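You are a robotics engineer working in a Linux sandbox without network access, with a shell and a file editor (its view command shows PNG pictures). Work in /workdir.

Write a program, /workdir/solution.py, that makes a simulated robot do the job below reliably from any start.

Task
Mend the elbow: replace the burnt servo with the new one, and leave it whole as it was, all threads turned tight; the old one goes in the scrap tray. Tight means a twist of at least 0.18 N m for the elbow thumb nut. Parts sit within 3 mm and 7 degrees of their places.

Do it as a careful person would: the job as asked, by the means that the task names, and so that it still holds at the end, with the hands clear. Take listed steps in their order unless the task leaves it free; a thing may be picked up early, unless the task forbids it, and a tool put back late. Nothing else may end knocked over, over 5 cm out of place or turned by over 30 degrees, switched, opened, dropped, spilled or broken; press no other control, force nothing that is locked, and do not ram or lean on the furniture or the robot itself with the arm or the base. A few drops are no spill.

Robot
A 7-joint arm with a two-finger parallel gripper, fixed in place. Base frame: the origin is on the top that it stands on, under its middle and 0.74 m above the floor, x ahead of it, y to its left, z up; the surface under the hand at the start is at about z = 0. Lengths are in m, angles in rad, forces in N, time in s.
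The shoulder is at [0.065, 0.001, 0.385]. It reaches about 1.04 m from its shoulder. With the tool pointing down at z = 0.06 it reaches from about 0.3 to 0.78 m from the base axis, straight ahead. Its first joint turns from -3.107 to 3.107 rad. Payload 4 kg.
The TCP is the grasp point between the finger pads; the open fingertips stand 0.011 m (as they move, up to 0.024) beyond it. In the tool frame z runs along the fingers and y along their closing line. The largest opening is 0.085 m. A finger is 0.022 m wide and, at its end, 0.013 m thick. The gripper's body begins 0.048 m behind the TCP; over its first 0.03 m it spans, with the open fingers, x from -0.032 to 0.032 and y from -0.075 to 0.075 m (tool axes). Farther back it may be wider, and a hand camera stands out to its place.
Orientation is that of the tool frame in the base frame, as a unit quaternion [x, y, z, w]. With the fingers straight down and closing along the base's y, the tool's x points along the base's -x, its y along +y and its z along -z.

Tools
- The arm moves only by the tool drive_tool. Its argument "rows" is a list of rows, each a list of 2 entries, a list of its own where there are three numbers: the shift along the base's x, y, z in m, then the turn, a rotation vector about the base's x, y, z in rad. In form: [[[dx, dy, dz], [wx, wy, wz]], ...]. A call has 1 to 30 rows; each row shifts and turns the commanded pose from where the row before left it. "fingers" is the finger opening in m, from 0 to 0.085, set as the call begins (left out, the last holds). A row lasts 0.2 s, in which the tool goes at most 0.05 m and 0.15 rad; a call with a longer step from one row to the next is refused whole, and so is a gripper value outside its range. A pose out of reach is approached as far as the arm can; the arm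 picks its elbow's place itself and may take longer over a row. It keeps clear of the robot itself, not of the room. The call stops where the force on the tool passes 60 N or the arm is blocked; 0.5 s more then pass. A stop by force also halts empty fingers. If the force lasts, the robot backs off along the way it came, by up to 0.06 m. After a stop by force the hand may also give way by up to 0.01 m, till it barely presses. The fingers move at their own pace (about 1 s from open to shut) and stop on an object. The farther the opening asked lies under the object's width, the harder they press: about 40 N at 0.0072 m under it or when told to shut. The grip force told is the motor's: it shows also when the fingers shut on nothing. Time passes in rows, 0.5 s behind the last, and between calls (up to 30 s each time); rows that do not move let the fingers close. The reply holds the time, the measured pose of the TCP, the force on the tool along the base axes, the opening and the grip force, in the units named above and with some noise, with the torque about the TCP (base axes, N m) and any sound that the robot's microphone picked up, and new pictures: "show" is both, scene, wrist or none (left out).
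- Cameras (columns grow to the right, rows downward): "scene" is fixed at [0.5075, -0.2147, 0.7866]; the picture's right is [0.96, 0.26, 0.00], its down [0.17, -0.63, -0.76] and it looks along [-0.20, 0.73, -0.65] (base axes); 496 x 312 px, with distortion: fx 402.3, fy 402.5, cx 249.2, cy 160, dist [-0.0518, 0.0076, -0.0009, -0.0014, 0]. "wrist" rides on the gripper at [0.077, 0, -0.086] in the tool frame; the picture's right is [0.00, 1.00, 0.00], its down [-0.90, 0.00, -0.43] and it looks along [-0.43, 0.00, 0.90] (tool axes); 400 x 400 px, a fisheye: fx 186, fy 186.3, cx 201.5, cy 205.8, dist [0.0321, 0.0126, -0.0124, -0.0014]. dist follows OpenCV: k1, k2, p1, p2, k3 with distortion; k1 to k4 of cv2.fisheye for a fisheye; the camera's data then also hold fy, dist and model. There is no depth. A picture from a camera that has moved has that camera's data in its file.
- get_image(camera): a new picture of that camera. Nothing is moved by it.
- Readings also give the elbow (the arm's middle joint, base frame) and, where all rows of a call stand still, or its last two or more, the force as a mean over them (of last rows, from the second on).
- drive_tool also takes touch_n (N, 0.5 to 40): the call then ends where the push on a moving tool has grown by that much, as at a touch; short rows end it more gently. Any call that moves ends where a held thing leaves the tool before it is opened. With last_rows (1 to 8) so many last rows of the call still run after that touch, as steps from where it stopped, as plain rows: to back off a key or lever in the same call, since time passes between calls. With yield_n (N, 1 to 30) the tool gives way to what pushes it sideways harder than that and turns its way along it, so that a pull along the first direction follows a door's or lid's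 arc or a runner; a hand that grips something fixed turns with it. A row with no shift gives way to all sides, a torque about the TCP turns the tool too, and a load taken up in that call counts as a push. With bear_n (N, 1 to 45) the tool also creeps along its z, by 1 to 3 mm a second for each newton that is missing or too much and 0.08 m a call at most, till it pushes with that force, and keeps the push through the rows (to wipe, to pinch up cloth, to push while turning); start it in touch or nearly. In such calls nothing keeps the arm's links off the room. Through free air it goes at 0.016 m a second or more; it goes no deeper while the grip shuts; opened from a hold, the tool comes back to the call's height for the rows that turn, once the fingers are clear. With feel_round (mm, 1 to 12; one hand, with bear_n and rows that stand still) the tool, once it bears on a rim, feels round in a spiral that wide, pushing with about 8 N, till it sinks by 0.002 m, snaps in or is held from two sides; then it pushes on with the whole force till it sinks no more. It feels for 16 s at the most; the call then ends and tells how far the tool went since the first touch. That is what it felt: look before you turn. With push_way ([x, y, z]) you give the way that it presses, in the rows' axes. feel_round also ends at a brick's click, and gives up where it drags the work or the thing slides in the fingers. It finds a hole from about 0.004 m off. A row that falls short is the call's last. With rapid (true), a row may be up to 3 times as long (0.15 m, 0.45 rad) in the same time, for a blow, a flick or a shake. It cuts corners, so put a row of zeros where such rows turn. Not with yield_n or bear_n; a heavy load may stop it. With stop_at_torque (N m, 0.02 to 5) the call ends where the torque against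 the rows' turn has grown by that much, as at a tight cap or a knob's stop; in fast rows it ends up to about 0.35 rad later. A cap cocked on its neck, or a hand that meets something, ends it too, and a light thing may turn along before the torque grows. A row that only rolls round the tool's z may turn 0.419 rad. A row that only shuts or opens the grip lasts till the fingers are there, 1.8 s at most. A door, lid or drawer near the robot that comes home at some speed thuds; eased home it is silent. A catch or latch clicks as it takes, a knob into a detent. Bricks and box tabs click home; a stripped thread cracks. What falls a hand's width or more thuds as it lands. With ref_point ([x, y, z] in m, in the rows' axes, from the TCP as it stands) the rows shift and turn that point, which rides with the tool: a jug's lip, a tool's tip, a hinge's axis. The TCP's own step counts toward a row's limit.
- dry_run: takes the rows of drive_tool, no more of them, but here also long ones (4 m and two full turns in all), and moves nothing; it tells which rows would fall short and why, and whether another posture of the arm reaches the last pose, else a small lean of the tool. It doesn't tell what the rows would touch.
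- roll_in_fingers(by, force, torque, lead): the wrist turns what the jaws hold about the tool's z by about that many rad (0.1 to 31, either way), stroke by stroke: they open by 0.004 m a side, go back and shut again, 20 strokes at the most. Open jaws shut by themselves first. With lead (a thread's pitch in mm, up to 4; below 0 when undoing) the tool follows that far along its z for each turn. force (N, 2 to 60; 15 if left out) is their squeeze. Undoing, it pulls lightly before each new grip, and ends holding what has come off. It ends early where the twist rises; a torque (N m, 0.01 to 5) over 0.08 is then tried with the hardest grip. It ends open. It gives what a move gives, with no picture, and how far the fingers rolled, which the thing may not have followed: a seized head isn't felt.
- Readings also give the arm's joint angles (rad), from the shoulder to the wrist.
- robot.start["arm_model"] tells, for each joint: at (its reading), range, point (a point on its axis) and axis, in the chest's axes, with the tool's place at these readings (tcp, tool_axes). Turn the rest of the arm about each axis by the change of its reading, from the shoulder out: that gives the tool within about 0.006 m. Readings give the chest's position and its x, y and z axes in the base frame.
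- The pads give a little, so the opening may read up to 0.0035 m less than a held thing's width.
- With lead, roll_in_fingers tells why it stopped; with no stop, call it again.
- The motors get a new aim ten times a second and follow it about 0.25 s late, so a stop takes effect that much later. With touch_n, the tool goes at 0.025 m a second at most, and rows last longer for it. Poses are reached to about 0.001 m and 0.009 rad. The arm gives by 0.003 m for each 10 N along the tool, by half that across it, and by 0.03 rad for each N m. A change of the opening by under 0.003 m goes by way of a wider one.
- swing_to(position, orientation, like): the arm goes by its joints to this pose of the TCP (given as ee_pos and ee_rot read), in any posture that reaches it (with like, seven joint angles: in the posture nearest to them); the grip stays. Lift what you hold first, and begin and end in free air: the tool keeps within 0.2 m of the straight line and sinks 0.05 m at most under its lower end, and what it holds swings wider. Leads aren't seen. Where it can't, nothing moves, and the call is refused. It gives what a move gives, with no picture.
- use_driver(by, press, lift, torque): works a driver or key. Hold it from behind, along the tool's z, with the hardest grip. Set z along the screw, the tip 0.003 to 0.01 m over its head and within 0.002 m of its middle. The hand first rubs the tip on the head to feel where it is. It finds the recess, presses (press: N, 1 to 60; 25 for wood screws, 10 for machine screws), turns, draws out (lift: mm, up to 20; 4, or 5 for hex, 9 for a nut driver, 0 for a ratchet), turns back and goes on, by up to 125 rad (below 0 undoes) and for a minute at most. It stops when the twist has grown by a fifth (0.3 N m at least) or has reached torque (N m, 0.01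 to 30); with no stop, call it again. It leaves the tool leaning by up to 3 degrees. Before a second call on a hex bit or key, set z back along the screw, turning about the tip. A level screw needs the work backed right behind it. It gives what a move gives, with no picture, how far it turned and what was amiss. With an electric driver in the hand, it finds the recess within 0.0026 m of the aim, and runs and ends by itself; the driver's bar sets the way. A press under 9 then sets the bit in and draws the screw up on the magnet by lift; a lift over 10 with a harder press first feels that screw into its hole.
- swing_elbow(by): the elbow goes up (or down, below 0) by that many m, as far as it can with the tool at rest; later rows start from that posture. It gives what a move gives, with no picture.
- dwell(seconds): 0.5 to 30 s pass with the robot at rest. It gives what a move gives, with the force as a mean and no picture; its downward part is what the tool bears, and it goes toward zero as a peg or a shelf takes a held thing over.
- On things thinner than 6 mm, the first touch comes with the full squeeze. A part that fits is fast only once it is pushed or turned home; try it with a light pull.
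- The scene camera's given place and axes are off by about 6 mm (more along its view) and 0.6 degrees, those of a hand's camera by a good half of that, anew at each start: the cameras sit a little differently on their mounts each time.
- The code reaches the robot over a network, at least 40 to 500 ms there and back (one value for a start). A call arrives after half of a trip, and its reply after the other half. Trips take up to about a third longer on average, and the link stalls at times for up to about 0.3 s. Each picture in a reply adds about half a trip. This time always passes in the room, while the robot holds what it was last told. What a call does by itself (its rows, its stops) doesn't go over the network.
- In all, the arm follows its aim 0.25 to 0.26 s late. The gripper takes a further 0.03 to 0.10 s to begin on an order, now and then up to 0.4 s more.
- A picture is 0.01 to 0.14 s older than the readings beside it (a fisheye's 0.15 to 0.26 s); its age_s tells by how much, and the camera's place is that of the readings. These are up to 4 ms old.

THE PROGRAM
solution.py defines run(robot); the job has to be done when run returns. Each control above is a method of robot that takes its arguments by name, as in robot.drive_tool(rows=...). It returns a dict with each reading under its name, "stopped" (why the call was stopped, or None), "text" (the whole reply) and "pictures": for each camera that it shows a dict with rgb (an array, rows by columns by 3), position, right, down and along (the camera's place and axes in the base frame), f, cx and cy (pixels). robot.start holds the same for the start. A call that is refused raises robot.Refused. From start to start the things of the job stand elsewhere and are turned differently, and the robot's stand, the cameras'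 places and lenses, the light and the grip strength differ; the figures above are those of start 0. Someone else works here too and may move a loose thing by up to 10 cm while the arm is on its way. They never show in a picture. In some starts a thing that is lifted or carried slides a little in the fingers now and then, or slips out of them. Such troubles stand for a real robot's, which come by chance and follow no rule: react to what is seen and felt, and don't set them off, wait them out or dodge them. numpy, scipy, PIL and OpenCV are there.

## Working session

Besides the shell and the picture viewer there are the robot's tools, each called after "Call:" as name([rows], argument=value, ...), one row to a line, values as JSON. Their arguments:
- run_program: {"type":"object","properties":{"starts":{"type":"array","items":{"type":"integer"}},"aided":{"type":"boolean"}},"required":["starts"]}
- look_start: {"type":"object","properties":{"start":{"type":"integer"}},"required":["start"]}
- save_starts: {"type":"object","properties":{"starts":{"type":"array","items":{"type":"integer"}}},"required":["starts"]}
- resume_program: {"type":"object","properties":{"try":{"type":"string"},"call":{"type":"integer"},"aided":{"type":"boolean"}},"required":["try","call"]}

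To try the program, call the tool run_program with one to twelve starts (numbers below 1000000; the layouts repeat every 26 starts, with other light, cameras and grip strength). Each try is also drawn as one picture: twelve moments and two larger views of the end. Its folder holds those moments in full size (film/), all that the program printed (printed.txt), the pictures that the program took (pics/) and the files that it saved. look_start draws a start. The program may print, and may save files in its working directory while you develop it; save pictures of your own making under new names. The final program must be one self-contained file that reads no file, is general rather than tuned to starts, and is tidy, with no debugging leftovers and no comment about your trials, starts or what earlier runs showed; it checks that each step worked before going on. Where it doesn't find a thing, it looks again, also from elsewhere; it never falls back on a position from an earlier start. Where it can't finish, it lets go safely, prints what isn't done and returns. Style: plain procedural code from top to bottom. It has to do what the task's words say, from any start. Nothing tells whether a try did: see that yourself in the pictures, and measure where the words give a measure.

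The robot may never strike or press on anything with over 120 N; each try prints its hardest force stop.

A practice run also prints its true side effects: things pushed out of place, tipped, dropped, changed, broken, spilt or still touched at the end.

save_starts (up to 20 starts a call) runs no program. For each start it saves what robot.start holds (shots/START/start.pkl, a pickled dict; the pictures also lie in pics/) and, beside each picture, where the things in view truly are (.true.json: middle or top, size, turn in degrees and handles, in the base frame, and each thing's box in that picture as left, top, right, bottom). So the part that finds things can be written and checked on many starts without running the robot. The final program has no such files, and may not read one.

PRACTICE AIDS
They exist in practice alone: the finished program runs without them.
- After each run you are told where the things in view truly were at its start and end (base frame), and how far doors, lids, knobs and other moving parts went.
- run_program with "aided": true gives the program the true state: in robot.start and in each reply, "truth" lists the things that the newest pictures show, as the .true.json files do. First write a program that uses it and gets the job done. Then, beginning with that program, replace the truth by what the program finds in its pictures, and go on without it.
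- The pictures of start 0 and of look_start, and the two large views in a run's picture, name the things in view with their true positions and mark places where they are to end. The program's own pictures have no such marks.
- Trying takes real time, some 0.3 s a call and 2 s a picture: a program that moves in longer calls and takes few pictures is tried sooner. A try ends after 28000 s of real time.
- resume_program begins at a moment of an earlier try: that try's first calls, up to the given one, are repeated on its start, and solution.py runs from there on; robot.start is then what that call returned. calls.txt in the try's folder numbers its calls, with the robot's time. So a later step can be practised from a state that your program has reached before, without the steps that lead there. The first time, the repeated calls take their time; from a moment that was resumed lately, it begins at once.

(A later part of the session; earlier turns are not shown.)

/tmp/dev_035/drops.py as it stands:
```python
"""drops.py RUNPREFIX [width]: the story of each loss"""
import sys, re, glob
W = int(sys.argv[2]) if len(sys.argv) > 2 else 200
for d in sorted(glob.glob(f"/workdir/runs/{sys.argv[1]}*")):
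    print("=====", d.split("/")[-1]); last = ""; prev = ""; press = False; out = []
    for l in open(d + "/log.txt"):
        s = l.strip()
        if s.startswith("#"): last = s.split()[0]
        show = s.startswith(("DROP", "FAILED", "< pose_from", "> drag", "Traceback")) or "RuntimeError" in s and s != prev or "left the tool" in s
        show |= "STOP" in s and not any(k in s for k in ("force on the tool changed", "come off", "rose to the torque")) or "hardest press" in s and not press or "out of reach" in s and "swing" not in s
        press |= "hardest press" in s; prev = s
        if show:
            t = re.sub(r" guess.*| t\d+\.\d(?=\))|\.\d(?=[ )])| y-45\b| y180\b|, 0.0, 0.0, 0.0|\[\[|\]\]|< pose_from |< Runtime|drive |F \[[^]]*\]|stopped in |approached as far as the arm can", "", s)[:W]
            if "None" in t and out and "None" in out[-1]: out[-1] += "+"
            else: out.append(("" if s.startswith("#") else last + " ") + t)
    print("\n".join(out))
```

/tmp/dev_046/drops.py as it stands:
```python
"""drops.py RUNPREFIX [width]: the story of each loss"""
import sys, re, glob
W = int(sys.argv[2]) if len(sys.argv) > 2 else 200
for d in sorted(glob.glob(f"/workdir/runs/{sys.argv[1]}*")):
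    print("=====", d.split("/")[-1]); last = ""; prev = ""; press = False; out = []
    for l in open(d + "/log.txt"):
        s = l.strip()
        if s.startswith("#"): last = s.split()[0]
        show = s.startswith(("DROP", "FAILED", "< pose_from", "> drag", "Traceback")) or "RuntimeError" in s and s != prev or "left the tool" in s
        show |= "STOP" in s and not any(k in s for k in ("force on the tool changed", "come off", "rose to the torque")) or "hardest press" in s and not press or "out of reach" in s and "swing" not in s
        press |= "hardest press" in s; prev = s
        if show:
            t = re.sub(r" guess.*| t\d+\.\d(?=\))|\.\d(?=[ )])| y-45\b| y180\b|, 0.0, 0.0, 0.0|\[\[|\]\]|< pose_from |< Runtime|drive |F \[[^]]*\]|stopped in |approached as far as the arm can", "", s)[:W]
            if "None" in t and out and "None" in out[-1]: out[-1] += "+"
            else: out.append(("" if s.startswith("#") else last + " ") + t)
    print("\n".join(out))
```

```bash
cd /workdir && cat dev/p1_model.py dev/p2_see.py
```

```text
"""Replace the burnt servo of the elbow joint with the new one."""
from itertools import product
from types import SimpleNamespace

import cv2
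import numpy as np
from scipy import ndimage
from scipy.spatial.transform import Rotation

PI = np.pi
UP = np.array([0.0, 0.0, 1.0])
SIDES = (-1, 1)


# ---------------------------------------------------------------- poses

def frame(x=0.0, y=0.0, z=0.0, yaw=0.0, turn=(0, 0, 0)):
    """A 4 x 4 pose: turned by a rotation vector, then about z, then shifted."""
    pose = np.eye(4)
    pose[:3, :3] = (Rotation.from_rotvec([0, 0, yaw]) * Rotation.from_rotvec(turn)).as_matrix()
    pose[:3, 3] = x, y, z
    return pose


def apply(pose, points):
    return np.asarray(points, float) @ pose[:3, :3].T + pose[:3, 3]


def apply_each(poses, points):
    return points @ poses[:, :3, :3].transpose(0, 2, 1) + poses[:, None, :3, 3]


def inverse(pose):
    return np.linalg.inv(pose)


def raised(pose, by):
    return frame(z=by) @ pose


def wrap(angle):
    return (angle + PI) % (2 * PI) - PI


def yaw_of(pose):
    return np.arctan2(-pose[..., 0, 1], pose[..., 1, 1])


def tilt(pose):
    return np.arccos(np.clip(pose[..., 2, 2], -1, 1))


def turned_about(point, turn):
    return frame(*point, turn=turn) @ frame(*-np.asarray(point))


def turn_between(a, b):
    return Rotation.from_matrix(b[:3, :3] @ a[:3, :3].T).as_rotvec()


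def distance(a, b):
    return np.linalg.norm(a[:3, 3] - b[:3, 3])


def angle(a, b):
    return np.linalg.norm(turn_between(a, b))


def grid(*axes):
    return np.stack(np.meshgrid(*axes, indexing="ij"), -1).reshape(-1, len(axes))


# ---------------------------------------------------------------- shapes

ANGLES = np.radians(np.arange(0, 360, 15))
NORMALS = np.stack([np.cos(ANGLES), np.sin(ANGLES)], 1)


def disc(radius, x=0.0, y=0.0):
    return [(x, y, radius)]


def block(x0, x1, y0, y1, radius=0.5):
    x0, x1, y0, y1 = *sorted([x0, x1]), *sorted([y0, y1])
    return [(x, y, radius) for x in (x0 + radius, x1 - radius) for y in (y0 + radius, y1 - radius)]


def solid(circles, z0, z1, colour=None, rims="top"):
    """An upright prism over the hull of some circles (x, y, radius), all given in mm.

    rims names the outlines that show as edges; a solid without height is a hole's mouth or a mark.
    """
    circles = np.array(circles, float) / 1000
    fine = np.linspace(0, 2 * PI, 181)
    ways = np.stack([np.cos(fine), np.sin(fine)], 1)
    outer = circles[np.argmax(ways @ circles[:, :2].T + circles[:, 2], 1)]
    hull = outer[:, :2] + outer[:, 2:] * ways
    length = np.r_[0, np.cumsum(np.linalg.norm(np.diff(hull, axis=0), axis=1))]
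    count = int(np.clip(length[-1] / 0.002, 12, 120))
    at = (np.arange(count) + 0.5) * length[-1] / count
    facing = np.interp(at, length, fine)
    return SimpleNamespace(
        outline=np.stack([np.interp(at, length, hull[:, k]) for k in (0, 1)], 1),
        normals=np.stack([np.cos(facing), np.sin(facing)], 1),
        corners=circles[:, :2] + circles[:, 2:] * np.sign(circles[:, :2]) * 0.7,
        reach=np.max(NORMALS @ circles[:, :2].T + circles[:, 2], 1),
        z0=z0 / 1000, z1=z1 / 1000, colour=colour, rims=rims)


def shifted(shape, x, y, z):
    return [SimpleNamespace(**{**vars(piece), "outline": piece.outline + [x, y], "z0": piece.z0 + z,
                               "z1": piece.z1 + z, "reach": piece.reach + NORMALS @ [x, y]}) for piece in shape]


def at_height(points, z):
    return np.c_[points, np.full(len(points), z)]


def rims_of(piece):
    return np.vstack([at_height(piece.outline, piece.z0), at_height(piece.outline, piece.z1)])


def points_on(shape):
    """A thin cloud of points over the shape's faces."""
    points = []
    for piece in [piece for piece in shape if piece.z1 > piece.z0]:
        rims, middle = rims_of(piece), np.r_[piece.outline.mean(0), 0]
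        levels = np.linspace(piece.z0, piece.z1, 2 + int((piece.z1 - piece.z0) / 0.025))
        points += [at_height(piece.outline[::4], z) for z in levels]
        points.append(((rims - middle) * [0.5, 0.5, 1] + middle)[::8])
    return np.vstack(points)


def depth_in(piece, points):
    """How far points lie inside the outline of a solid."""
    return np.min(piece.reach - points[:, :2] @ NORMALS.T, 1)


def finger_reach(opening):
    """How far the fingertips stand beyond the TCP."""
    return np.interp(opening, [0.02, 0.036, 0.045, 0.06, 0.085], [0.0241, 0.0231, 0.0218, 0.0189, 0.0107])


def hand_shape(opening):
    """Fingers, knuckles, body and camera in the tool frame."""
    half, tip = 500 * opening, 1000 * finger_reach(opening)
    shape = [solid(block(-11, 11, s * half, s * (half + 13)), tip - 45, tip) for s in SIDES]
    shape += [solid(block(-19, 19, s * (half + 2), s * (half + 35)), -70, tip - 44) for s in SIDES]
    shape += [solid(block(-15, 15, s * 45, s * 75), -90, -34) for s in SIDES]
    shape += [solid(block(-8, 8, s * (half + 13), s * (half + 42)), -50, tip - 31) for s in SIDES]
    return shape + [solid(block(-36, 36, -66, 66, 20), -140, -50), solid(block(40, 102, -22, 22, 8), -130, -70)]


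WRIST = [solid(disc(50), -330, -150)]
JIG = [
    solid(block(-170, 149.7, -69.7, 69.7), 0, 11.8),
    solid([(-140, 0, 16), (0, 0, 22)], 12, 21.8, "white"),
    solid([(-114.8, 0, 5.8), (-60.2, 0, 5.8)], 21.8, 21.8),
    solid([(0, -50, 12), (0, 50, 12)], 12, 21.8),
    solid(block(-37.3, 15.3, -16, 16), 22, 35.8, rims=""),
    solid(block(-34.3, 12.6, -13.2, 13.2), 35.8, 35.8),
    solid(block(103, 116.4, -20, 20), 12, 71, rims=""),
    *[solid(block(103, 116.4, 16 * s, 20 * s), 71, 79.5) for s in SIDES],
    *[solid(disc(7, 0, 50 * s), 22, 84) for s in SIDES],
    *[solid(disc(3, 0, 50 * s), 84, 103, rims="") for s in SIDES],
    *[solid(disc(3.5, x, 58.2 * s), 11.8, 11.8) for x in (-158.6, 138.3) for s in SIDES]]
SERVO = [
    solid(block(-22.4, 22.4, -12.2, 12.2, 1), 1, 34.4, "dark", "top foot"),
    solid(block(-22.4, 22.4, -12.2, 12.2, 1), 30.8, 30.8),
    solid(disc(8, 11), 34.4, 37, rims=""),
    solid(disc(2.8, 11), 37, 44),
    *[solid(disc(1.3, 19.3 * s, 9.4 * t), 34.9, 34.9) for s in SIDES for t in SIDES]]
BURNT_SERVO = [SimpleNamespace(**{**vars(SERVO[0]), "colour": "scorched"}), *SERVO[1:]]
SERVO_SIDES = [
    solid(block(-22.4, 22.4, -12.2, 12.2, 1), 5.5, 30, rims="foot corners"),
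    solid(block(-15.5, 15.5, -12.2, 12.2), 14.5, 27.3, rims="top foot corners")]
PIN = 0.009
HORN = [
    solid(disc(13.8), 1, 12, "red", "top foot"),
    *[solid(disc(2.2, 0, 9 * s), 12, 19.6) for s in SIDES]]
FOREARM = [
    solid([(-50, 0, 13), (85, 0, 13)], 0.6, 12, "orange", "top foot"),
    solid(disc(17.8, -50), 0.6, 12, "orange", "top foot"),
    solid([(-10.2, 0, 3.3), (40.2, 0, 3.3)], 12, 12),
    solid(disc(3.9, 85.3), 12, 12),
    solid(disc(4.7, -50), 12, 23),
    *[solid(disc(2.5, -50, 9.1 * s), 12, 12) for s in SIDES]]
BRIDGE = [
    solid([(0, -50, 12.9), (0, 50, 12.9)], 0, 10, "grey", "top foot"),
    solid(disc(5.5), 10, 10),
    *[solid(disc(3.5, 0, 50 * s), 10, 10) for s in SIDES]]
NUT = [
    solid(disc(13.5), 3.8, 15, "dark", "top foot"),
    solid(disc(8), 0, 3.8, rims=""),
    solid(disc(5), 15, 15),
    solid(disc(2.7), 15, 15)]
TRAY = [solid(block(-70, 70, -55, 55, 9), 3, 35, "red")]
TRAY_WALLS = [
    solid(block(-70, 70, -55, 55), 0, 4),
    *[solid(block(-70, 70, 51 * s, 55 * s), 0, 35) for s in SIDES],
    *[solid(block(66 * s, 70 * s, -55, 55), 0, 35) for s in SIDES]]


def new_part(name, shape, seat, rise, grips, lead, spots=(), marks=(), metal="steel", alike=(0,), sides=(),
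             screwed=False):
    """A part and how it is handled; lengths are given in mm.

    seat: its place on the jig; rise: the TCP's height over its foot in a grip; grips: the hand's yaw
    against the part and the width there; lead: how far over the seat it begins to engage;
    spots: where else than at its middle it can be gripped;
    alike: turns that leave its outline the same; marks: the tips of its metal pins, which tell these apart;
    sides: further edges that show when it has fallen over.
    """
    body = np.vstack([rims_of(piece) for piece in shape if piece.colour])
    return SimpleNamespace(
        name=name, shape=shape, middle=(body.min(0) + body.max(0)) / 2, size=np.ptp(body, axis=0),
        seat=np.array(seat) / 1000, rise=rise / 1000, lead=lead / 1000, spots=np.array([(0, 0), *spots]) / 1000,
        grips=[(yaw, width / 1000) for yaw, width in grips], marks=np.reshape(marks, (-1, 3)) / 1000,
        metal=metal, alike=alike, in_full=[*shape, *sides], screwed=screwed, round=len(shape[0].corners) == 1,
        pose=None, placed=False)


def new_parts():
    """The nuts, bridge, forearm, horn and burnt servo in the order of taking off, then the new servo."""
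    across, along, all_round = (PI / 2, -PI / 2), (0, PI), np.arange(8) * PI / 4
    servo = dict(seat=(-11, 0, 22), rise=42, lead=14, marks=[(11, 0, 44)], metal="brass", alike=(0, PI),
                 sides=SERVO_SIDES, grips=[*product(across, [45]), *product(along, [24.4])])
    return [
        *[new_part(name, NUT, (0, y, 94), 26.5, product(all_round, [27.4]), 9, screwed=True)
          for name, y in (("front nut", -50), ("back nut", 50))],
        new_part("bridge", BRIDGE, (0, 0, 84), 26, product(across, [26]), 19, spots=product([0], (-44, -22, 22, 44))),
        new_part("forearm", FOREARM, (50, 0, 71), 25.5, product(along, [26]), 9,
                 spots=product((-20, 20, 45, 70), [0]), marks=[(-50, 0, 23)]),
        new_part("horn", HORN, (0, 0, 59), 26, product(all_round + PI / 2, [28]), 7,
                 marks=[(0, 9, 19.6), (0, -9, 19.6)], alike=np.radians(np.arange(-90, 90, 4))),
        new_part("burnt servo", BURNT_SERVO, **servo),
        new_part("new servo", SERVO, **servo)]


# ---------------------------------------------------------------- pictures

def camera_pose(view, mount=None):
    """Where the camera of a view really stood, given the error of its mount."""
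    mount = view.mount if mount is None else mount
    return view.given @ frame(*mount[:3], turn=mount[3:])


def project(view, points, mount=None):
    camera = camera_pose(view, mount)
    x, y, z = np.moveaxis((points - camera[:3, 3]) @ camera[:3, :3], -1, 0)
    lens, k = view.lens, view.lens["dist"]
    if lens["model"] == "fisheye":
        radius = np.hypot(x, y) + 1e-12
        angle = np.minimum(np.arctan2(radius, z), 1.3)
        s = angle * angle
        scale = angle * (1 + s * (k[0] + s * (k[1] + s * (k[2] + s * k[3])))) / radius
        u, v = x * scale, y * scale
    else:
        x, y = x / np.maximum(z, 1e-3), y / np.maximum(z, 1e-3)
        s = np.minimum(x * x + y * y, 2)
        scale = 1 + s * (k[0] + s * (k[1] + s * k[4]))
        u = x * scale + 2 * k[2] * x * y + k[3] * (s + 2 * x * x)
        v = y * scale + 2 * k[3] * x * y + k[2] * (s + 2 * y * y)
    return np.stack([lens["f"] * u + lens["cx"], lens["fy"] * v + lens["cy"]], -1)


def sample(image, pixels):
    """The image's values at an array of pixel positions; zero outside."""
    flat = pixels.reshape(-1, 2).astype(np.float32)
    rows = np.pad(flat, ((0, 1024 - len(flat) % 1024), (0, 0))).reshape(-1, 1024, 2)
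    values = cv2.remap(image, rows, None, cv2.INTER_LINEAR)
    return values.reshape(-1, *image.shape[2:])[:len(flat)].reshape(*pixels.shape[:-1], *image.shape[2:])


def paint(mask, view, points, value):
    """Fill the outline that a convex heap of points has in the picture."""
    hull = cv2.convexHull(np.round(project(view, points)).astype(np.int32))
    cv2.fillConvexPoly(mask, hull, value)


def tool_pose(reply):
    return frame(*reply["ee_pos"], turn=Rotation.from_quat(reply["ee_rot"]).as_rotvec())


def ramp(value, low, high):
    return np.clip((value - low) / (high - low), 0, 1)


def colours_of(view):
    """For each colour of the job, how much each pixel has it. Colours are judged against the bench's wood."""
    red, green, blue = np.moveaxis(np.log(view.rgb + 8), -1, 0)
    tone = np.stack([red - green, blue - green, green], -1)
    tan = (view.clear > 0) & (green > 3.8) & (abs(red - green - 0.17) < 0.17) & (abs(blue - green + 0.45) < 0.27)
    wood = np.median(tone[tan], 0) if tan.sum() > 500 else [0.15, -0.3, 5.1]
    warm, cool, light = np.moveaxis(tone - wood, -1, 0).astype(np.float32)
    neutral = ramp(cool - warm, 0.15, 0.3)
    bluish = ramp(cool - warm, 0.55, 0.7)
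    pink = ramp(warm, 0, 0.07) * ramp(cool, 0.14, 0.21) * ramp(light, -0.15, 0)
    ruddy = np.maximum(ramp(warm + cool, 0.33, 0.5) * ramp(warm, 0.15, 0.3), pink)
    brown = ramp(abs(warm - 0.14), 0.22, 0.17) * ramp(light, -0.12, -0.3) * ramp(warm + cool, 0.06, 0.12)
    black = ramp(light, -0.8, -1.05) * ramp(warm, 0.2, 0.1)
    dark = np.max([ramp(cool, 0.05, 0.17) * ramp(light, 0, -0.25) * (1 - ruddy), black, bluish], 0)
    return {
        "wood": ramp(np.hypot(warm / 0.1, cool / 0.17), 1.2, 0.8) * ramp(light, -1.3, -0.9),
        "white": neutral * ramp(light, -0.4, -0.1),
        "grey": neutral * ramp(light, -1.2, -0.8) * ramp(light, 0.35, 0.15),
        "dark": dark,
        "blue": bluish,
        "scorched": np.maximum(dark - bluish, brown),
        "steel": neutral,
        "brass": ramp(cool, -0.05, -0.18) * ramp(warm, 0.17, 0.1),
        "orange": ramp(warm, 0.08, 0.16) * ramp(warm - cool, 0, 0.1) * (1 - ruddy),
        "red": ruddy}


def view_of(reply, camera, mount, holding=False):
    """A picture with its camera's pose and a mask of the pixels that show the scene or a held part."""
    lens = reply["pictures"][camera]
    view = SimpleNamespace(lens=lens, mount=mount, given=np.eye(4), tool=tool_pose(reply))
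    view.given[:3] = np.array([lens["right"], lens["down"], lens["along"], lens["position"]]).T
    view.rgb = cv2.GaussianBlur(lens["rgb"].astype(np.float32), (0, 0), 0.6)
    view.clear = np.ones(view.rgb.shape[:2], np.float32)
    if lens["model"] == "fisheye":
        rows, columns = np.indices(view.clear.shape)
        view.clear[np.hypot(columns - lens["cx"], rows - lens["cy"]) > 1.1 * lens["f"]] = 0
        view.clear[rows > lens["cy"] + 0.63 * lens["f"]] = 0
        for piece in hand_shape(reply["gripper_width"])[:6]:
            paint(view.clear, view, apply(view.tool, rims_of(piece)), 0)
        view.clear = cv2.erode(view.clear, np.ones((5, 5)))
        if holding:
            half = reply["gripper_width"] / 2 - 0.001
            paint(view.clear, view, apply(view.tool, grid([0.011], [-half, half], [-0.018, 0.03])), 1)
    view.colours = colours_of(view)
    return view


def hidden(points, eye, things):
    """Which points the eye can't see because one of the things (shape, pose) is in the way."""
    result = np.zeros(len(points), bool)
    for shape, pose in things:
        back = inverse(pose)
        start = apply(back, points)
        ray = apply(back, eye) - start
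        for piece in shape:
            if piece.z1 == piece.z0:
                continue
            depth = np.c_[piece.reach - start[:, :2] @ NORMALS.T, piece.z1 - start[:, 2], start[:, 2] - piece.z0]
            rate = np.c_[ray[:, :2] @ NORMALS.T, ray[:, 2], -ray[:, 2]] + 1e-12
            crossing = (depth - 0.0003) / rate
            enters = np.max(np.where(rate < 0, crossing, 0), 1)
            leaves = np.min(np.where(rate > 0, crossing, 1), 1)
            result |= np.maximum(enters, 0) < leaves
    return result


def edges_of(shape):
    """Points along the shape's edges, and the edges' directions there."""
    points, ways = [], []
    for piece in shape:
        keep = np.ones(len(piece.outline), bool)
        for other in shape:
            if other is not piece and (other.z0, other.z1) == (piece.z0, piece.z1) and other.z1 > other.z0:
                keep &= depth_in(other, piece.outline) < 0.0003
        for rim, z in (("top", piece.z1), ("foot", piece.z0)):
            if rim in piece.rims:
                points.append(at_height(piece.outline[keep], z))
                ways.append(at_height(piece.normals[keep, ::-1] * [-1, 1], 0))
        for z in np.arange(piece.z0 + 0.001, piece.z1, 0.002) if "corners" in piece.rims else []:
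            points.append(at_height(piece.corners, z))
            ways.append(np.tile(UP, (len(piece.corners), 1)))
    return np.vstack(points), np.vstack(ways)


def match_edges(view, points, ways, mount, radius):
    """For each model edge point: the nearby picture edge, its normal and its contrast."""
    pixels = project(view, points, mount)
    along = project(view, points + 0.0005 * ways, mount) - pixels
    along /= np.linalg.norm(along, axis=1, keepdims=True) + 1e-12
    across = along[:, ::-1] * [1, -1]
    offsets = np.arange(-radius - 1, radius + 1.01, 0.5)
    line = pixels[:, None] + offsets[:, None] * across[:, None]
    profile = sum(sample(view.rgb, line + step * along[:, None]) for step in (-1, 0, 1)) / 3
    slope = np.linalg.norm(profile[:, 2:] - profile[:, :-2], axis=2)
    before, middle, after = slope[:, :-2], slope[:, 1:-1], slope[:, 2:]
    peaks = np.where((middle >= before) & (middle > after), middle, 0)
    best = np.argmax(np.sqrt(peaks) * np.exp(-0.5 * (offsets[2:-2] / radius) ** 2), 1)
    each = np.arange(len(points))
    a, b, c = before[each, best], middle[each, best], after[each, best]
    offset = offsets[2:-2][best] + 0.25 * np.clip((a - c) / (a - 2 * b + c - 1e-9), -1, 1)
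    return pixels + offset[:, None] * across, across, peaks[each, best]


def fit(views, shape, pose, leeway, axes=None, others=(), radii=(4, 3, 2, 1.5, 1.5)):
    """Move the shape till its edges lie on those in the pictures.

    leeway is how far it may plausibly be off along and about the axes (its own, if none are given);
    six more figures let the camera's mount vary too. Returns the pose, the share of its visible
    edges that were found, and the mount's error.
    """
    points, ways = edges_of(shape)
    axes = pose if axes is None else axes
    scale = np.pad(leeway, (0, 12 - len(leeway)))
    free = np.flatnonzero(scale)

    def state(x):
        change = np.zeros(12)
        change[free] = x * scale[free]
        return axes @ frame(*change[:3], turn=change[3:6]) @ inverse(axes) @ pose, views[0].mount + change[6:]

    def misfit(x):
        now, mount = state(x)
        return np.concatenate([np.sum((project(view, apply(now, points[seen]), mount) - target) * across, 1)
                               for view, seen, target, across, _ in matches])

    x = np.zeros(len(free))
    for span in radii:
        now, mount = state(x)
        world, matches = apply(now, points), []
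        for view in views:
            seen = sample(view.clear, project(view, world, mount)) > 0.99
            seen &= ~hidden(world, camera_pose(view, mount)[:3, 3], [(shape, now), *others])
            if seen.any():
                found = match_edges(view, world[seen], ways[seen] @ now[:3, :3].T, mount, span)
                matches.append((view, seen, *found))
        if sum(match[1].sum() for match in matches) < 12:
            return pose, 0.0, views[0].mount
        contrast = np.concatenate([match[4] for match in matches])
        error = misfit(x)
        slopes = np.array([(misfit(x + 0.01 * step) - error) / 0.01 for step in np.eye(len(x))]).T
        change = np.zeros(len(x))
        for _ in range(6):
            weight = np.minimum(contrast / 25, 1) ** 2 / (1 + ((error + slopes @ change) / (0.25 * span)) ** 2)
            change = -np.linalg.solve(slopes.T * weight @ slopes + np.eye(len(x)), slopes.T * weight @ error + x)
        x += change
    found = (np.abs(misfit(x)) < 0.7) & (contrast > 6)
    return state(x)[0], found.mean(), state(x)[1]


def by_pins(view, pose):
    """The horn's pose, turned so that the picture is mirrored about each pin; for pins seen one behind the other."""
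    eye = camera_pose(view)[:3, 3]
    offsets, turn = np.arange(-50, 51) * 0.0001, 0
    for side in SIDES:
        line = apply(pose, grid([0], [PIN * side], np.linspace(0.014, 0.021, 8)))
        across = np.cross(line[-1] - eye, pose[:3, 2])
        if abs(across @ pose[:3, 0]) < 0.9 * np.linalg.norm(across):
            return pose
        strips = sample(view.rgb, project(view, line[:, None] + offsets[:, None] * pose[:3, 0]))
        windows = np.lib.stride_tricks.sliding_window_view(strips, 61, 1)
        skew = np.sum((windows - windows[..., ::-1]) ** 2, (0, 2, 3)) / windows.var(3).sum((0, 2))
        turn -= side * offsets[30 + np.argmin(skew)] / (2 * PIN)
    return pose @ frame(yaw=turn)


def agreement(views, shape, poses, slack=0.0):
    """For each pose, how well the shape's colours show inside its outline and end there: 1 at best, 0 for not."""
    score, seen, full = np.zeros(len(poses)), np.zeros(len(poses)), 0
    for piece in [piece for piece in shape if piece.colour]:
        keep = np.arange(len(piece.outline)) % (1 + len(piece.outline) // 20) == 0
        for other in shape:
            if other is not piece and other.z1 > other.z0 and other.z1 >= piece.z1:
                keep &= depth_in(other, piece.outline) < -0.001
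        outline, normals = piece.outline[keep], piece.normals[keep]
        full += len(outline) * 2
        for view in views:
            eye = np.einsum("nji,nj->ni", poses[:, :3, :3], camera_pose(view)[:3, 3] - poses[:, :3, 3])
            outward = (eye[:, :2] @ normals.T - np.sum(outline * normals, 1))[..., None]
            middle, half = (piece.z1 + piece.z0) / 2, (piece.z1 - piece.z0) / 2
            over = eye[:, 2, None, None] - middle
            end = -np.sign(outward * over)
            rim = at_height(outline, middle) + end * half * UP
            away = (abs(over) * at_height(normals, 0) + end * abs(outward) * UP) / np.hypot(over, outward)
            sign = view.clear * (2 * view.colours[piece.colour] - 1)
            for out, weight in ((-0.003 - slack, 1), (0.005 + slack, -1)):
                pixels = project(view, apply_each(poses, rim + out * away))
                score += weight * sample(sign, pixels).sum(1)
                seen += sample(view.clear, pixels).sum(1)
    return score / np.maximum(seen, 0.7 * full)


def scores_of(views, shape, poses, slack=0.0):
    return np.concatenate([agreement(views, shape, poses[k:k + 5000], slack) for k in range(0, len(poses), 5000)])


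def spread(places, turns):
    """The poses with each of the turns at each of the places."""
    poses = np.tile(turns, (len(places), 1, 1))
    poses[:, :3, 3] += np.repeat(places, len(turns), 0)
    return poses


def yaws(angles):
    return np.array([frame(yaw=yaw) for yaw in angles])


def best_match(views, shape, poses, slack=0.0):
    """The best of the poses by colour, bettered by small level shifts and turns, and its score."""
    if not len(poses):
        return None, 0.0
    best = poses[np.argmax(scores_of(views, shape, poses, slack))]
    steps = np.linspace(-0.006, 0.006, 7)
    turns = yaws(np.linspace(-0.12, 0.12, 7)) @ frame(*-best[:3, 3]) @ best
    poses = spread(best[:3, 3] + grid(steps, steps, [0]), turns)
    scores = agreement(views, shape, poses)
    return poses[np.argmax(scores)], scores.max()


def showing(views, colour, points):
    """Which points have the colour close by in most of the views that show them."""
    votes = np.zeros(len(points))
    for view in views:
        pixels = project(view, points)
        votes += sample(view.clear, pixels) * (sample(cv2.dilate(view.colours[colour], np.ones((5, 5))), pixels) - 0.4)
    return votes > 0
```

```bash
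cd /workdir; cat dev/span.py dev/all.py | head -120; ls runs | grep -E "^04[67]" | tr '\n' ' '
```

```text
"""span.py RUN FROM TO [width]: a stretch of a log"""
import sys, re
a, b = int(sys.argv[2]), int(sys.argv[3]); W = int(sys.argv[4]) if len(sys.argv) > 4 else 170; n = 0
for l in open(f"/workdir/runs/{sys.argv[1]}/log.txt"):
    s = l.strip()
    if s.startswith("#"): n = int(s.split()[0][1:])
    if a <= n <= b and " swing " not in s:
        print(re.sub(r"np.float64|shares.*| guess.*|mean force.*|drive |'|STOP stopped in row|the force on the tool changed.*|F \[-?[01]\.\d, -?[01]\.\d, -?[01]\.\d\] ", "", s)[:W])
import glob as _g
for _f in sorted(_g.glob('/workdir/dev/p[0-9]_*.py')) + ['/workdir/dev/tools.py']: exec(compile(open(_f).read(), _f, 'exec'))
046_start1001 046_start1023 046_start207 046_start215 046_start217 046_start218 046_start219 046_start220 046_start221 046_start222 046_start223 046_start224 047_start225 047_start226 047_start227 047_start228 047_start229 047_start230 047_start231 047_start232 047_start234 047_start235 047_start236 047_start237 
```

```bash
cd /workdir && cat dev/wrap.py | cut -c1-220; python3 dev/drops.py 047 | cut -c1-200 | head -60
```

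```text
# ================================================================ dev wrapper
import pickle as _pk, time as _tm, traceback as _tb
np.set_printoptions(suppress=True, linewidth=250)
_L = SimpleNamespace(f=None, n=0, depth=0, job=None, truth={}, pics=0)
def _log(*a):
    print("  " * _L.depth + " ".join(str(x) for x in a), file=_L.f, flush=True)
def _rel(T):
    if T is None: return None
    if _L.job is not None and _L.job.jig is not None: T = inverse(_L.job.jig) @ T
    return "(%.1f %.1f %.1f y%.1f t%.1f)" % (*(T[:3, 3] * 1000), np.degrees(yaw_of(T)), np.degrees(np.arccos(min(1, abs(T[2, 2])))))
class _Proxy:
    def __init__(s, r): s.r, s.start, s.Refused = r, r.start, r.Refused
    def __getattr__(s, name):
        def call(**k):
            r = getattr(s.r, name)(**k); _L.n += 1
            if name == "dry_run":
                if "fall short" in r["text"]: _log("#%d dry" % _L.n, r["text"][:200].replace("\n", " "))
                return r
            skip = ("t:", "ee_", "contact_f", "wrist_t", "gripper_w", "grip_f", "joint a", "elbow:", "chest", "joints allow", "stopped", "stops so", "truth")
            ex = " | ".join(l for l in r["text"].split("\n") if not l.startswith(skip))
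            o = {a: (round(b, 4) if isinstance(b, float) else b) for a, b in k.items() if a != "rows"}
            _log("#%d t%.0f" % (_L.n, r["t"]), name[:5], len(k.get("rows", [])), o or "", _rel(tool_pose(r)), "F", r["contact_force"], "w%.1f" % (r["gripper_width"] * 1000), "q1 %.2f q7 %.2f el %.2f" % (r["joint angles"]
            if r.get("pictures"):
                j = _L.job
                _pk.dump({**r, "_state": dict(mount=j.mount, jig=j.jig, tray=j.tray, held=j.held and j.held.name, grip=getattr(j, "grip", None), width=getattr(j, "width", None), poses={p.name: p.pose for p in j.parts})},
                _L.truth = r.get("truth", [])
            return r
        return call
def _true(part):
    key = "nut" if part.screwed else part.name
    c = [t for t in _L.truth if key in t["name"] and "centre" in t]
    if not c: return ""
    off = {"horn": (0, 0, -.01), "forearm": (-.015, 0, -.012), "bridge": (0, 0, -.005), "nut": (0, 0, -.0075)}.get(key, (0, 0, -.022))
    ref = part.pose if part.pose is not None and part is not _L.job.held else tool_pose(_L.job.reply)
    t = min(c, key=lambda t: np.linalg.norm(np.array(t["centre"]) - ref[:3, 3]))
    return "TRUE " + _rel(frame(*t["centre"], np.radians(t["yaw"])) @ frame(*off) if t["tilt"] < 4 else frame(*t["centre"])) + " tilt %d" % t["tilt"]
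def _trace(name, enter=True):
    fn = globals()[name]
    def g(job, *a, **k):
        _L.job = job
        part = a[0] if a and hasattr(a[0], "name") else job.held
        if enter: _log(">", name, part.name if part else ""); _L.depth += 1
        t0 = _tm.process_time(); _L.shares = []; _L.results = []
        try: res = fn(job, *a, **k)
        except RuntimeError as e: _log("< RuntimeError", e); raise
        except Exception as e: _log(_tb.format_exc()[-900:]); raise
        finally: _L.depth -= enter
        if name in ("confirm", "search", "find"): _log("<", name, part.name, res, _rel(part.pose), _true(part), "shares", _L.shares)
        elif name in ("watch", "grasp") and hasattr(job, "grip"): _log("<", name, res, "grip", np.round(job.grip[:3, 3] * 1000, 1), np.round(np.degrees(job.grip[:2, 2]), 1), _rel(tool_pose(job.reply) @ job.grip), _true(p
        elif name == "pose_from": _log("<", name, part.name, _rel(res), "tilt %.0f" % np.degrees(tilt(res)) if res is not None else "", _true(part), [np.round([r[1], np.degrees(tilt(r[0]))], 2).tolist() for r in sorted(_
        elif name == "glimpse": _log("<", name, part.name, _rel(res))
        elif name == "free_spot": _log("<", name, part.name, _rel(res))
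        elif name == "calibrate": _log("<", name, res, _L.shares, np.round(job.mount * 1000, 1), np.round(job.jig[:3, 3] * 1000, 1), np.round(np.degrees(yaw_of(job.jig)), 1))
        elif name == "sight_tray": _log("<", name, res, _rel(job.tray), _L.shares)
        elif name == "insert": _log("<", name, res, _rel(tool_pose(job.reply) @ job.grip))
        elif name == "survey": _pk.dump({k: v for k, v in vars(job).items() if k != "robot"}, open("survey.pkl", "wb"))
        return res
    globals()[name] = g
for _n in ("survey", "take_off", "scrap", "put_on", "grasp", "put_down", "insert", "find", "find_tray", "note_loss", "lay_in_tray", "check_tray", "drag", "look_round", "stand_back"): _trace(_n)
for _n in ("confirm", "search", "watch", "free_spot", "calibrate", "sight_tray", "pose_from", "glimpse"): _trace(_n, False)
_lk = likelihood
def likelihood(job, *a):
    r = _lk(job, *a); _L.results.append(r); return r
_fit = fit
def fit(*a, **k):
    r = _fit(*a, **k); _L.shares = getattr(_L, "shares", []) + [round(float(r[1]), 2)]; return r
_run = run
def run(robot):
    _L.f = open("log.txt", "w")
    try: _run(_Proxy(robot))
    except Exception: _log(_tb.format_exc()); print(_tb.format_exc()[-700:])
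    print("calls", _L.n, "cpu %.0f" % _tm.process_time())
===== 047_start225

===== 047_start226

===== 047_start227

===== 047_start228

===== 047_start229

===== 047_start230
#73 t536 7  (55 0 147 y100)  w0 q1 -0.11 q7 -0.83 el 0.69 STOP row 3: the held thing left the tool; the commanded pose is
#85 bridge (5 0 95 y173) tilt 10 TRUE (5 -1 100 y-0) tilt 10 1.63, 9.71
#230 forearm (246 -157 -0 y0) tilt 0 TRUE (246 -158 0 y-0) tilt 0 2.67, 0.85
===== 047_start231

===== 047_start232
#156 t687 1 {'touch_n': 4} (-9 2 108 y-90)  w0 q1 -2.28 q7 0.51 el 0.46 STOP row 1: the held thing left the tool; the commanded pose is
#173 new servo None  TRUE (-24 -35 37 y90) tilt 113 0.82, 121.92
#181 new servo (-40 -24 46 y-176) tilt 115 TRUE (-24 -35 37 y90) tilt 113 1.34, 114.8
#214 new servo (-44 -25 45 y-178) tilt 119 TRUE (-33 -40 35 y90) tilt 116 1.43, 118.5
#248 new servo (60 124 11 y-84) tilt 90 TRUE (64 147 12 y90) tilt 90 1.98, 90.08
#282 new servo (-195 113 12 y-106) tilt 89 TRUE (-208 131 12 y90) tilt 90 1.94, 89.25
#317 new servo (90 119 12 y57) tilt 90 TRUE (92 141 11 y90) tilt 90 1.99, 90.17
#351 new servo (72 116 12 y-72) tilt 91 TRUE (75 139 12 y90) tilt 90 1.96, 90.5
#386 new servo (85 112 12 y133) tilt 90 TRUE (71 131 12 y90) tilt 90 1.93, 89.87
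#420 new servo (71 117 11 y-145) tilt 90 TRUE (74 139 12 y90) tilt 90 1.95, 89.86
#458 new servo (179 -148 13 y-132) tilt 91 TRUE (200 -152 12 y90) tilt 90 1.93, 91.26
#489 new servo (155 -154 -1 y76) tilt 0 TRUE (155 -153 0 y76) tilt 0 1.92, 0.62
#516 new servo (-11 -10 32 y-0) tilt 50 TRUE (-11 7 46 y90) tilt 50 1.57, 49.85
#516 Error the new servo doesn't go onto its seat
#548 new servo (164 -122 -1 y-44) tilt 0 TRUE (163 -122 0 y-44) tilt 0 1.98, 0.33
===== 047_start234
#72 t541 8 {'touch_n': 15} (0 -0 130 y-90)  w0 q1 0.68 q7 0.84 el 0.69 STOP row 8: the held thing left the tool; the commanded pose is
#185 new servo (-197 42 -1 y-175) tilt 0 TRUE (-198 41 0 y-176) tilt 0 1.72, 0.57
===== 047_start235
#53 t524 19  (100 97 145 y-79)  w0 q1 0.23 q7 1.49 el 0.63 STOP row 14: the held thing left the tool; the commanded pose is heard: thud
#68 back nut (117 94 13 y-75) tilt 90 TRUE (115 106 14 y-44) tilt 90 1.57, 89.85
#102 back nut (50 133 15 y-9) tilt 178 TRUE (50 134 8 y-44) tilt 180 1.82, 177.76
#136 back nut (199 119 14 y172) tilt 90 TRUE (207 119 14 y-44) tilt 90 1.77, 89.59
#166 back nut (211 126 0 y145) tilt 0 TRUE (212 127 0 y-114) tilt 0 1.87, 1.82
#300 t1042 3 {'touch_n': 4} (1 0 145 y90)  w0 q1 0.56 q7 -0.79 el 0.70 STOP row 1: the held thing left the tool; the commanded pose is
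#314 horn (-34 134 -1 y140) tilt 0 TRUE (-34 134 0 y-40) tilt 0 1.63, 3.14
#376 horn (44 128 -1 y-42) tilt 0 TRUE (44 129 0 y135) tilt 0 1.67, 3.38
#412 t1285 4  (61 -142 148 y179)  w0 q1 0.21 q7 0.67 el 0.63 STOP row 1: the held thing left the tool; the commanded pose is
#425 forearm (47 -123 -0 y-30) tilt 0 TRUE (47 -123 -0 y-29) tilt 0 2.69, 0.12
===== 047_start236

===== 047_start237
```

```bash
cd /workdir && python3 dev/span.py 047_start232 140 215 190 | grep -v "^#.* dry" | head -90
```

```text
#140 t660 1 {show: wrist} (220.2 86.3 95.1 y-90.1 t0.7) w61.9 q1 -1.54 q7 1.33 el 0.51
< sight_tray True (220.3 86.2 0.0 y179.7 t0.0) [0.42, 0.46]
< confirm burnt servo True (221.8 84.5 4.0 y-180.0 t0.0) TRUE (221.4 85.0 3.9 y-179.7 t0.0) tilt 0 
> put_on new servo
> grasp new servo
#143 t662 1 {fingers: 0.062} (220.2 86.3 95.0 y-90.1 t0.7) w61.9 q1 -1.54 q7 1.33 el 0.51  
#144 t663 2  (217.6 86.5 178.0 y-90.1 t0.8) w61.9 q1 -1.54 q7 1.34 el 0.55
#145 t667 12  (-274.5 130.6 183.2 y-15.0 t0.5) w61.9 q1 -1.58 q7 1.65 el 0.78
#146 t668 1  (-272.4 132.3 142.3 y-15.1 t0.3) w61.9 q1 -1.32 q7 1.42 el 0.76
#147 t670 3 {touch_n: 4} (-271.5 131.8 101.9 y-15.3 t0.4) w61.9 q1 -1.61 q7 0.64 el 0.67
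#148 t671 1 {show: wrist} (-271.6 131.6 102.2 y-15.1 t0.3) w61.9 q1 -1.61 q7 0.64 el 0.67
< confirm new servo True (-275.9 131.3 -0.0 y74.7 t0.0) TRUE (-276.8 132.6 0.1 y74.3 t0.0) tilt 0 
#149 t676 16 {touch_n: 4} (-275.9 132.3 43.0 y-15.6 t0.4) w61.9 q1 -1.81 q7 0.58 el 0.31
#150 t676 1 {show: wrist} (-275.8 132.4 43.3 y-15.6 t0.2) w61.9 q1 -1.81 q7 0.58 el 0.31
< confirm new servo True (-275.9 131.3 -0.0 y74.1 t0.0) TRUE (-276.8 132.6 0.1 y74.3 t0.0) tilt 0 
< confirm new servo True (-275.9 131.3 -0.0 y74.3 t0.0) TRUE (-276.8 132.6 0.1 y74.3 t0.0) tilt 0 
#151 t679 1 {fingers: 0} (-275.9 132.4 43.4 y-15.6 t0.2) w44.7 q1 -1.81 q7 0.58 el 0.31  
#152 t680 1 {show: wrist} (-275.9 132.4 43.4 y-15.6 t0.2) w44.7 q1 -1.81 q7 0.58 el 0.31
< grasp True grip [-0.3 -0.7 43.3] [-0.   0.2] (-275.9 131.8 0.2 y74.1 t0.3)  
> insert new servo
#153 t682 7 {touch_n: 15} (-275.6 133.1 60.8 y-15.6 t0.2) w44.7 q1 -1.80 q7 0.56 el 0.35
#154 t683 2  (-276.7 133.3 111.5 y-15.6 t0.3) w44.7 q1 -1.81 q7 0.59 el 0.47
#155 t686 11  (-9.8 2.6 108.4 y-90.0 t0.3) w32.9 q1 -2.28 q7 0.50 el 0.46
#156 t687 1 {touch_n: 4} (-9.4 2.1 108.9 y-90.0 t0.3) w0.1 q1 -2.28 q7 0.51 el 0.46  1: the held thing left the tool; the commanded pose is
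< insert False (-9.9 1.9 65.6 y-0.3 t0.1)
> put_down new servo
> note_loss new servo
#157 t688 2  (-10.4 -0.8 160.3 y-90.0 t0.4) w0.1 q1 -2.29 q7 0.54 el 0.49
#158 t690 1 {fingers: 0.07} (-10.3 -0.5 160.0 y-90.0 t0.3) w70.1 q1 -2.29 q7 0.54 el 0.49  
> find new servo
#159 t691 2  (-8.4 1.4 220.3 y-90.0 t0.4) w70.1 q1 -2.29 q7 0.58 el 0.53
#160 t695 13  (-10.1 4.4 221.2 y179.6 t0.0) w70.1 q1 -2.28 q7 -0.90 el 0.60
#162 t699 1 {show: wrist} (-10.2 4.6 220.2 y179.9 t0.0) w70.1 q1 -1.56 q7 0.02 el 0.74
< confirm new servo False (-9.9 1.9 65.6 y-0.3 t0.1) TRUE (-24.0 -35.2 37.1 y90.3 t0.0) tilt 113 
< glimpse new servo (-25.0 -33.0 34.4 y157.1 t90.0)
> look_round new servo
#163 t703 16  (-42.3 2.4 220.8 y-64.2 t0.2) w70.1 q1 -1.92 q7 1.70 el 0.74
#164 t704 1  (-44.2 2.4 186.4 y-64.4 t0.1) w70.1 q1 -1.91 q7 1.64 el 0.73
#165 t706 3 {touch_n: 4} (-39.4 3.4 143.4 y-64.5 t0.1) w70.1 q1 -1.86 q7 1.60 el 0.70
#166 t707 1 {show: wrist} (-39.1 3.3 143.9 y-64.4 t0.2) w70.1 q1 -1.86 q7 1.60 el 0.70
#167 t708 1  (-39.8 3.7 151.3 y-64.4 t0.2) w70.1 q1 -1.87 q7 1.60 el 0.71
#168 t712 17  (16.8 -38.5 150.3 y175.1 t0.2) w70.1 q1 -1.57 q7 0.14 el 0.70
#169 t713 1 {show: wrist} (16.6 -38.5 150.3 y175.3 t0.2) w70.1 q1 -1.57 q7 0.14 el 0.70
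#170 t717 17  (-47.0 -67.1 151.5 y54.5 t0.2) w70.1 q1 -1.28 q7 -1.38 el 0.69
#172 t720 1 {touch_n: 4} (-47.2 -65.4 143.8 y54.6 t0.1) w70.1 q1 -1.70 q7 -1.95 el 0.72
#173 t721 1 {show: wrist} (-47.2 -65.8 144.3 y54.6 t0.2) w70.1 q1 -1.70 q7 -1.95 el 0.72
< pose_from new servo None  TRUE (-24.0 -35.2 37.1 y90.3 t0.0) tilt 113 [[0.82, 121.92]]
< glimpse new servo (-2.0 -27.0 44.4 y-145.1 t90.0)
> look_round new servo
#174 t743 1  (-47.0 -64.8 153.9 y54.6 t0.1) w70.1 q1 -1.70 q7 -1.95 el 0.72
#175 t743 1  (-23.2 -58.7 155.1 y55.7 t0.1) w70.1 q1 -1.69 q7 -1.98 el 0.72
#176 t744 1 {show: wrist} (-23.7 -58.5 155.1 y55.7 t0.1) w70.1 q1 -1.69 q7 -1.98 el 0.72
#177 t748 17  (36.3 -30.8 153.6 y176.3 t0.2) w70.1 q1 -1.95 q7 -0.40 el 0.67
#178 t749 1 {show: wrist} (36.1 -30.6 153.7 y176.1 t0.1) w70.1 q1 -1.95 q7 -0.41 el 0.67
#179 t754 17  (-19.0 8.7 155.1 y-63.4 t0.2) w70.1 q1 -2.16 q7 1.20 el 0.64
#181 t757 1 {show: wrist} (-19.0 8.6 154.8 y-63.1 t0.0) w70.1 q1 -1.74 q7 1.79 el 0.71
< pose_from new servo (-40.4 -24.3 46.4 y-176.3 t65.2) tilt 115 TRUE (-24.0 -35.2 37.1 y90.3 t0.0) tilt 113 [[1.34, 114.8]]
< find new servo None (-40.4 -24.3 46.4 y-176.3 t65.2) TRUE (-24.0 -35.2 37.1 y90.3 t0.0) tilt 113 
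> grasp new servo
#183 t781 1 {fingers: (0.0721)} (-19.0 8.6 154.8 y-63.1 t0.0) w71.9 q1 -1.74 q7 1.79 el 0.71  
#184 t786 23  (-22.1 -38.6 153.9 y131.9 t0.5) w71.9 q1 -1.32 q7 -0.27 el 0.70
#185 t787 1  (-22.3 -37.2 118.5 y131.9 t0.3) w71.9 q1 -1.35 q7 -0.23 el 0.68
#186 t788 4  (-23.9 -38.8 119.5 y132.2 t22.6) w71.9 q1 -1.60 q7 -0.18 el 0.63
#187 t789 1 {show: wrist} (-23.8 -38.9 119.6 y132.1 t22.6) w71.9 q1 -1.60 q7 -0.18 el 0.63
< confirm new servo True (-40.0 -24.3 45.8 y-178.7 t66.0) TRUE (-24.0 -35.2 37.1 y90.3 t0.0) tilt 113 
#188 t794 16 {touch_n: 4} (-24.4 -39.3 60.7 y130.6 t22.1) w71.9 q1 -1.62 q7 -0.15 el 0.60  16: 
#189 t794 1 {show: wrist} (-24.5 -39.3 60.7 y130.6 t22.1) w71.9 q1 -1.62 q7 -0.15 el 0.60
< confirm new servo True (-41.1 -23.3 44.7 y179.4 t67.2) TRUE (-24.0 -35.2 37.1 y90.3 t0.0) tilt 113 
< confirm new servo True (-40.1 -23.9 45.3 y178.9 t67.0) TRUE (-24.0 -35.2 37.1 y90.3 t0.0) tilt 113 
#190 t797 1 {fingers: 0} (-17.8 -38.8 68.5 y131.7 t21.6) F [0.5, -8.2, 12.8] w24.7 q1 -1.59 q7 -0.18 el 0.60  
#191 t799 1 {fingers: (0.0673)} (-17.9 -38.5 68.7 y131.7 t21.7) w67.1 q1 -1.59 q7 -0.18 el 0.60  
#192 t801 5  (-11.9 -52.8 106.8 y130.5 t21.9) w67.1 q1 -1.62 q7 -0.19 el 0.62
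< grasp False grip [-14.5   1.9  22.4] [ 56.3 -10.6] (-27.6 -37.5 91.4 y179.0 t67.1)  
> grasp new servo
#194 t802 1 {fingers: (0.0718)} (-12.0 -52.5 106.3 y130.5 t21.9) w71.9 q1 -1.62 q7 -0.19 el 0.62  
#195 t804 3  (-11.8 -52.5 107.2 y130.4 t0.4) w71.9 q1 -1.39 q7 -0.23 el 0.67
#196 t805 1  (-12.0 -53.3 140.4 y130.3 t0.5) w71.9 q1 -1.36 q7 -0.26 el 0.69
#197 t810 26  (-20.8 -35.7 138.0 y-48.5 t5.8) w71.9 q1 -1.96 q7 2.17 el 0.68
#198 t812 1 {touch_n: 4} (-20.5 -33.5 127.3 y-48.5 t5.8) w71.9 q1 -1.95 q7 2.16 el 0.68
#199 t812 1 {show: wrist} (-20.2 -33.7 127.7 y-48.5 t5.8) w71.9 q1 -1.95 q7 2.16 el 0.68
< confirm new servo False (-33.8 -24.1 53.0 y-179.4 t67.3) TRUE (-33.0 -40.2 35.1 y90.3 t0.0) tilt 116 
#200 t814 2  (-20.4 -34.2 190.1 y-48.6 t5.8) w71.9 q1 -1.98 q7 2.19 el 0.71
> find new servo
#201 t815 1  (-21.5 -35.9 218.8 y-48.5 t5.7) w71.9 q1 -2.00 q7 2.20 el 0.72
#202 t819 19  (-34.4 -24.0 218.5 y175.7 t0.1) w71.9 q1 -1.46 q7 0.17 el 0.75
#203 t820 1 {show: wrist} (-34.1 -24.1 218.6 y175.8 t0.3) w71.9 q1 -1.46 q7 0.17 el 0.75
< confirm new servo False (-33.8 -24.1 53.0 y-179.4 t67.3) TRUE (-33.0 -40.2 35.1 y90.3 t0.0) tilt 116 
< glimpse new servo (-25.0 -33.0 34.4 y127.1 t90.0)
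> look_round new servo
#204 t825 17  (-42.4 3.6 219.0 y-64.7 t0.2) w71.9 q1 -1.80 q7 1.81 el 0.75
```

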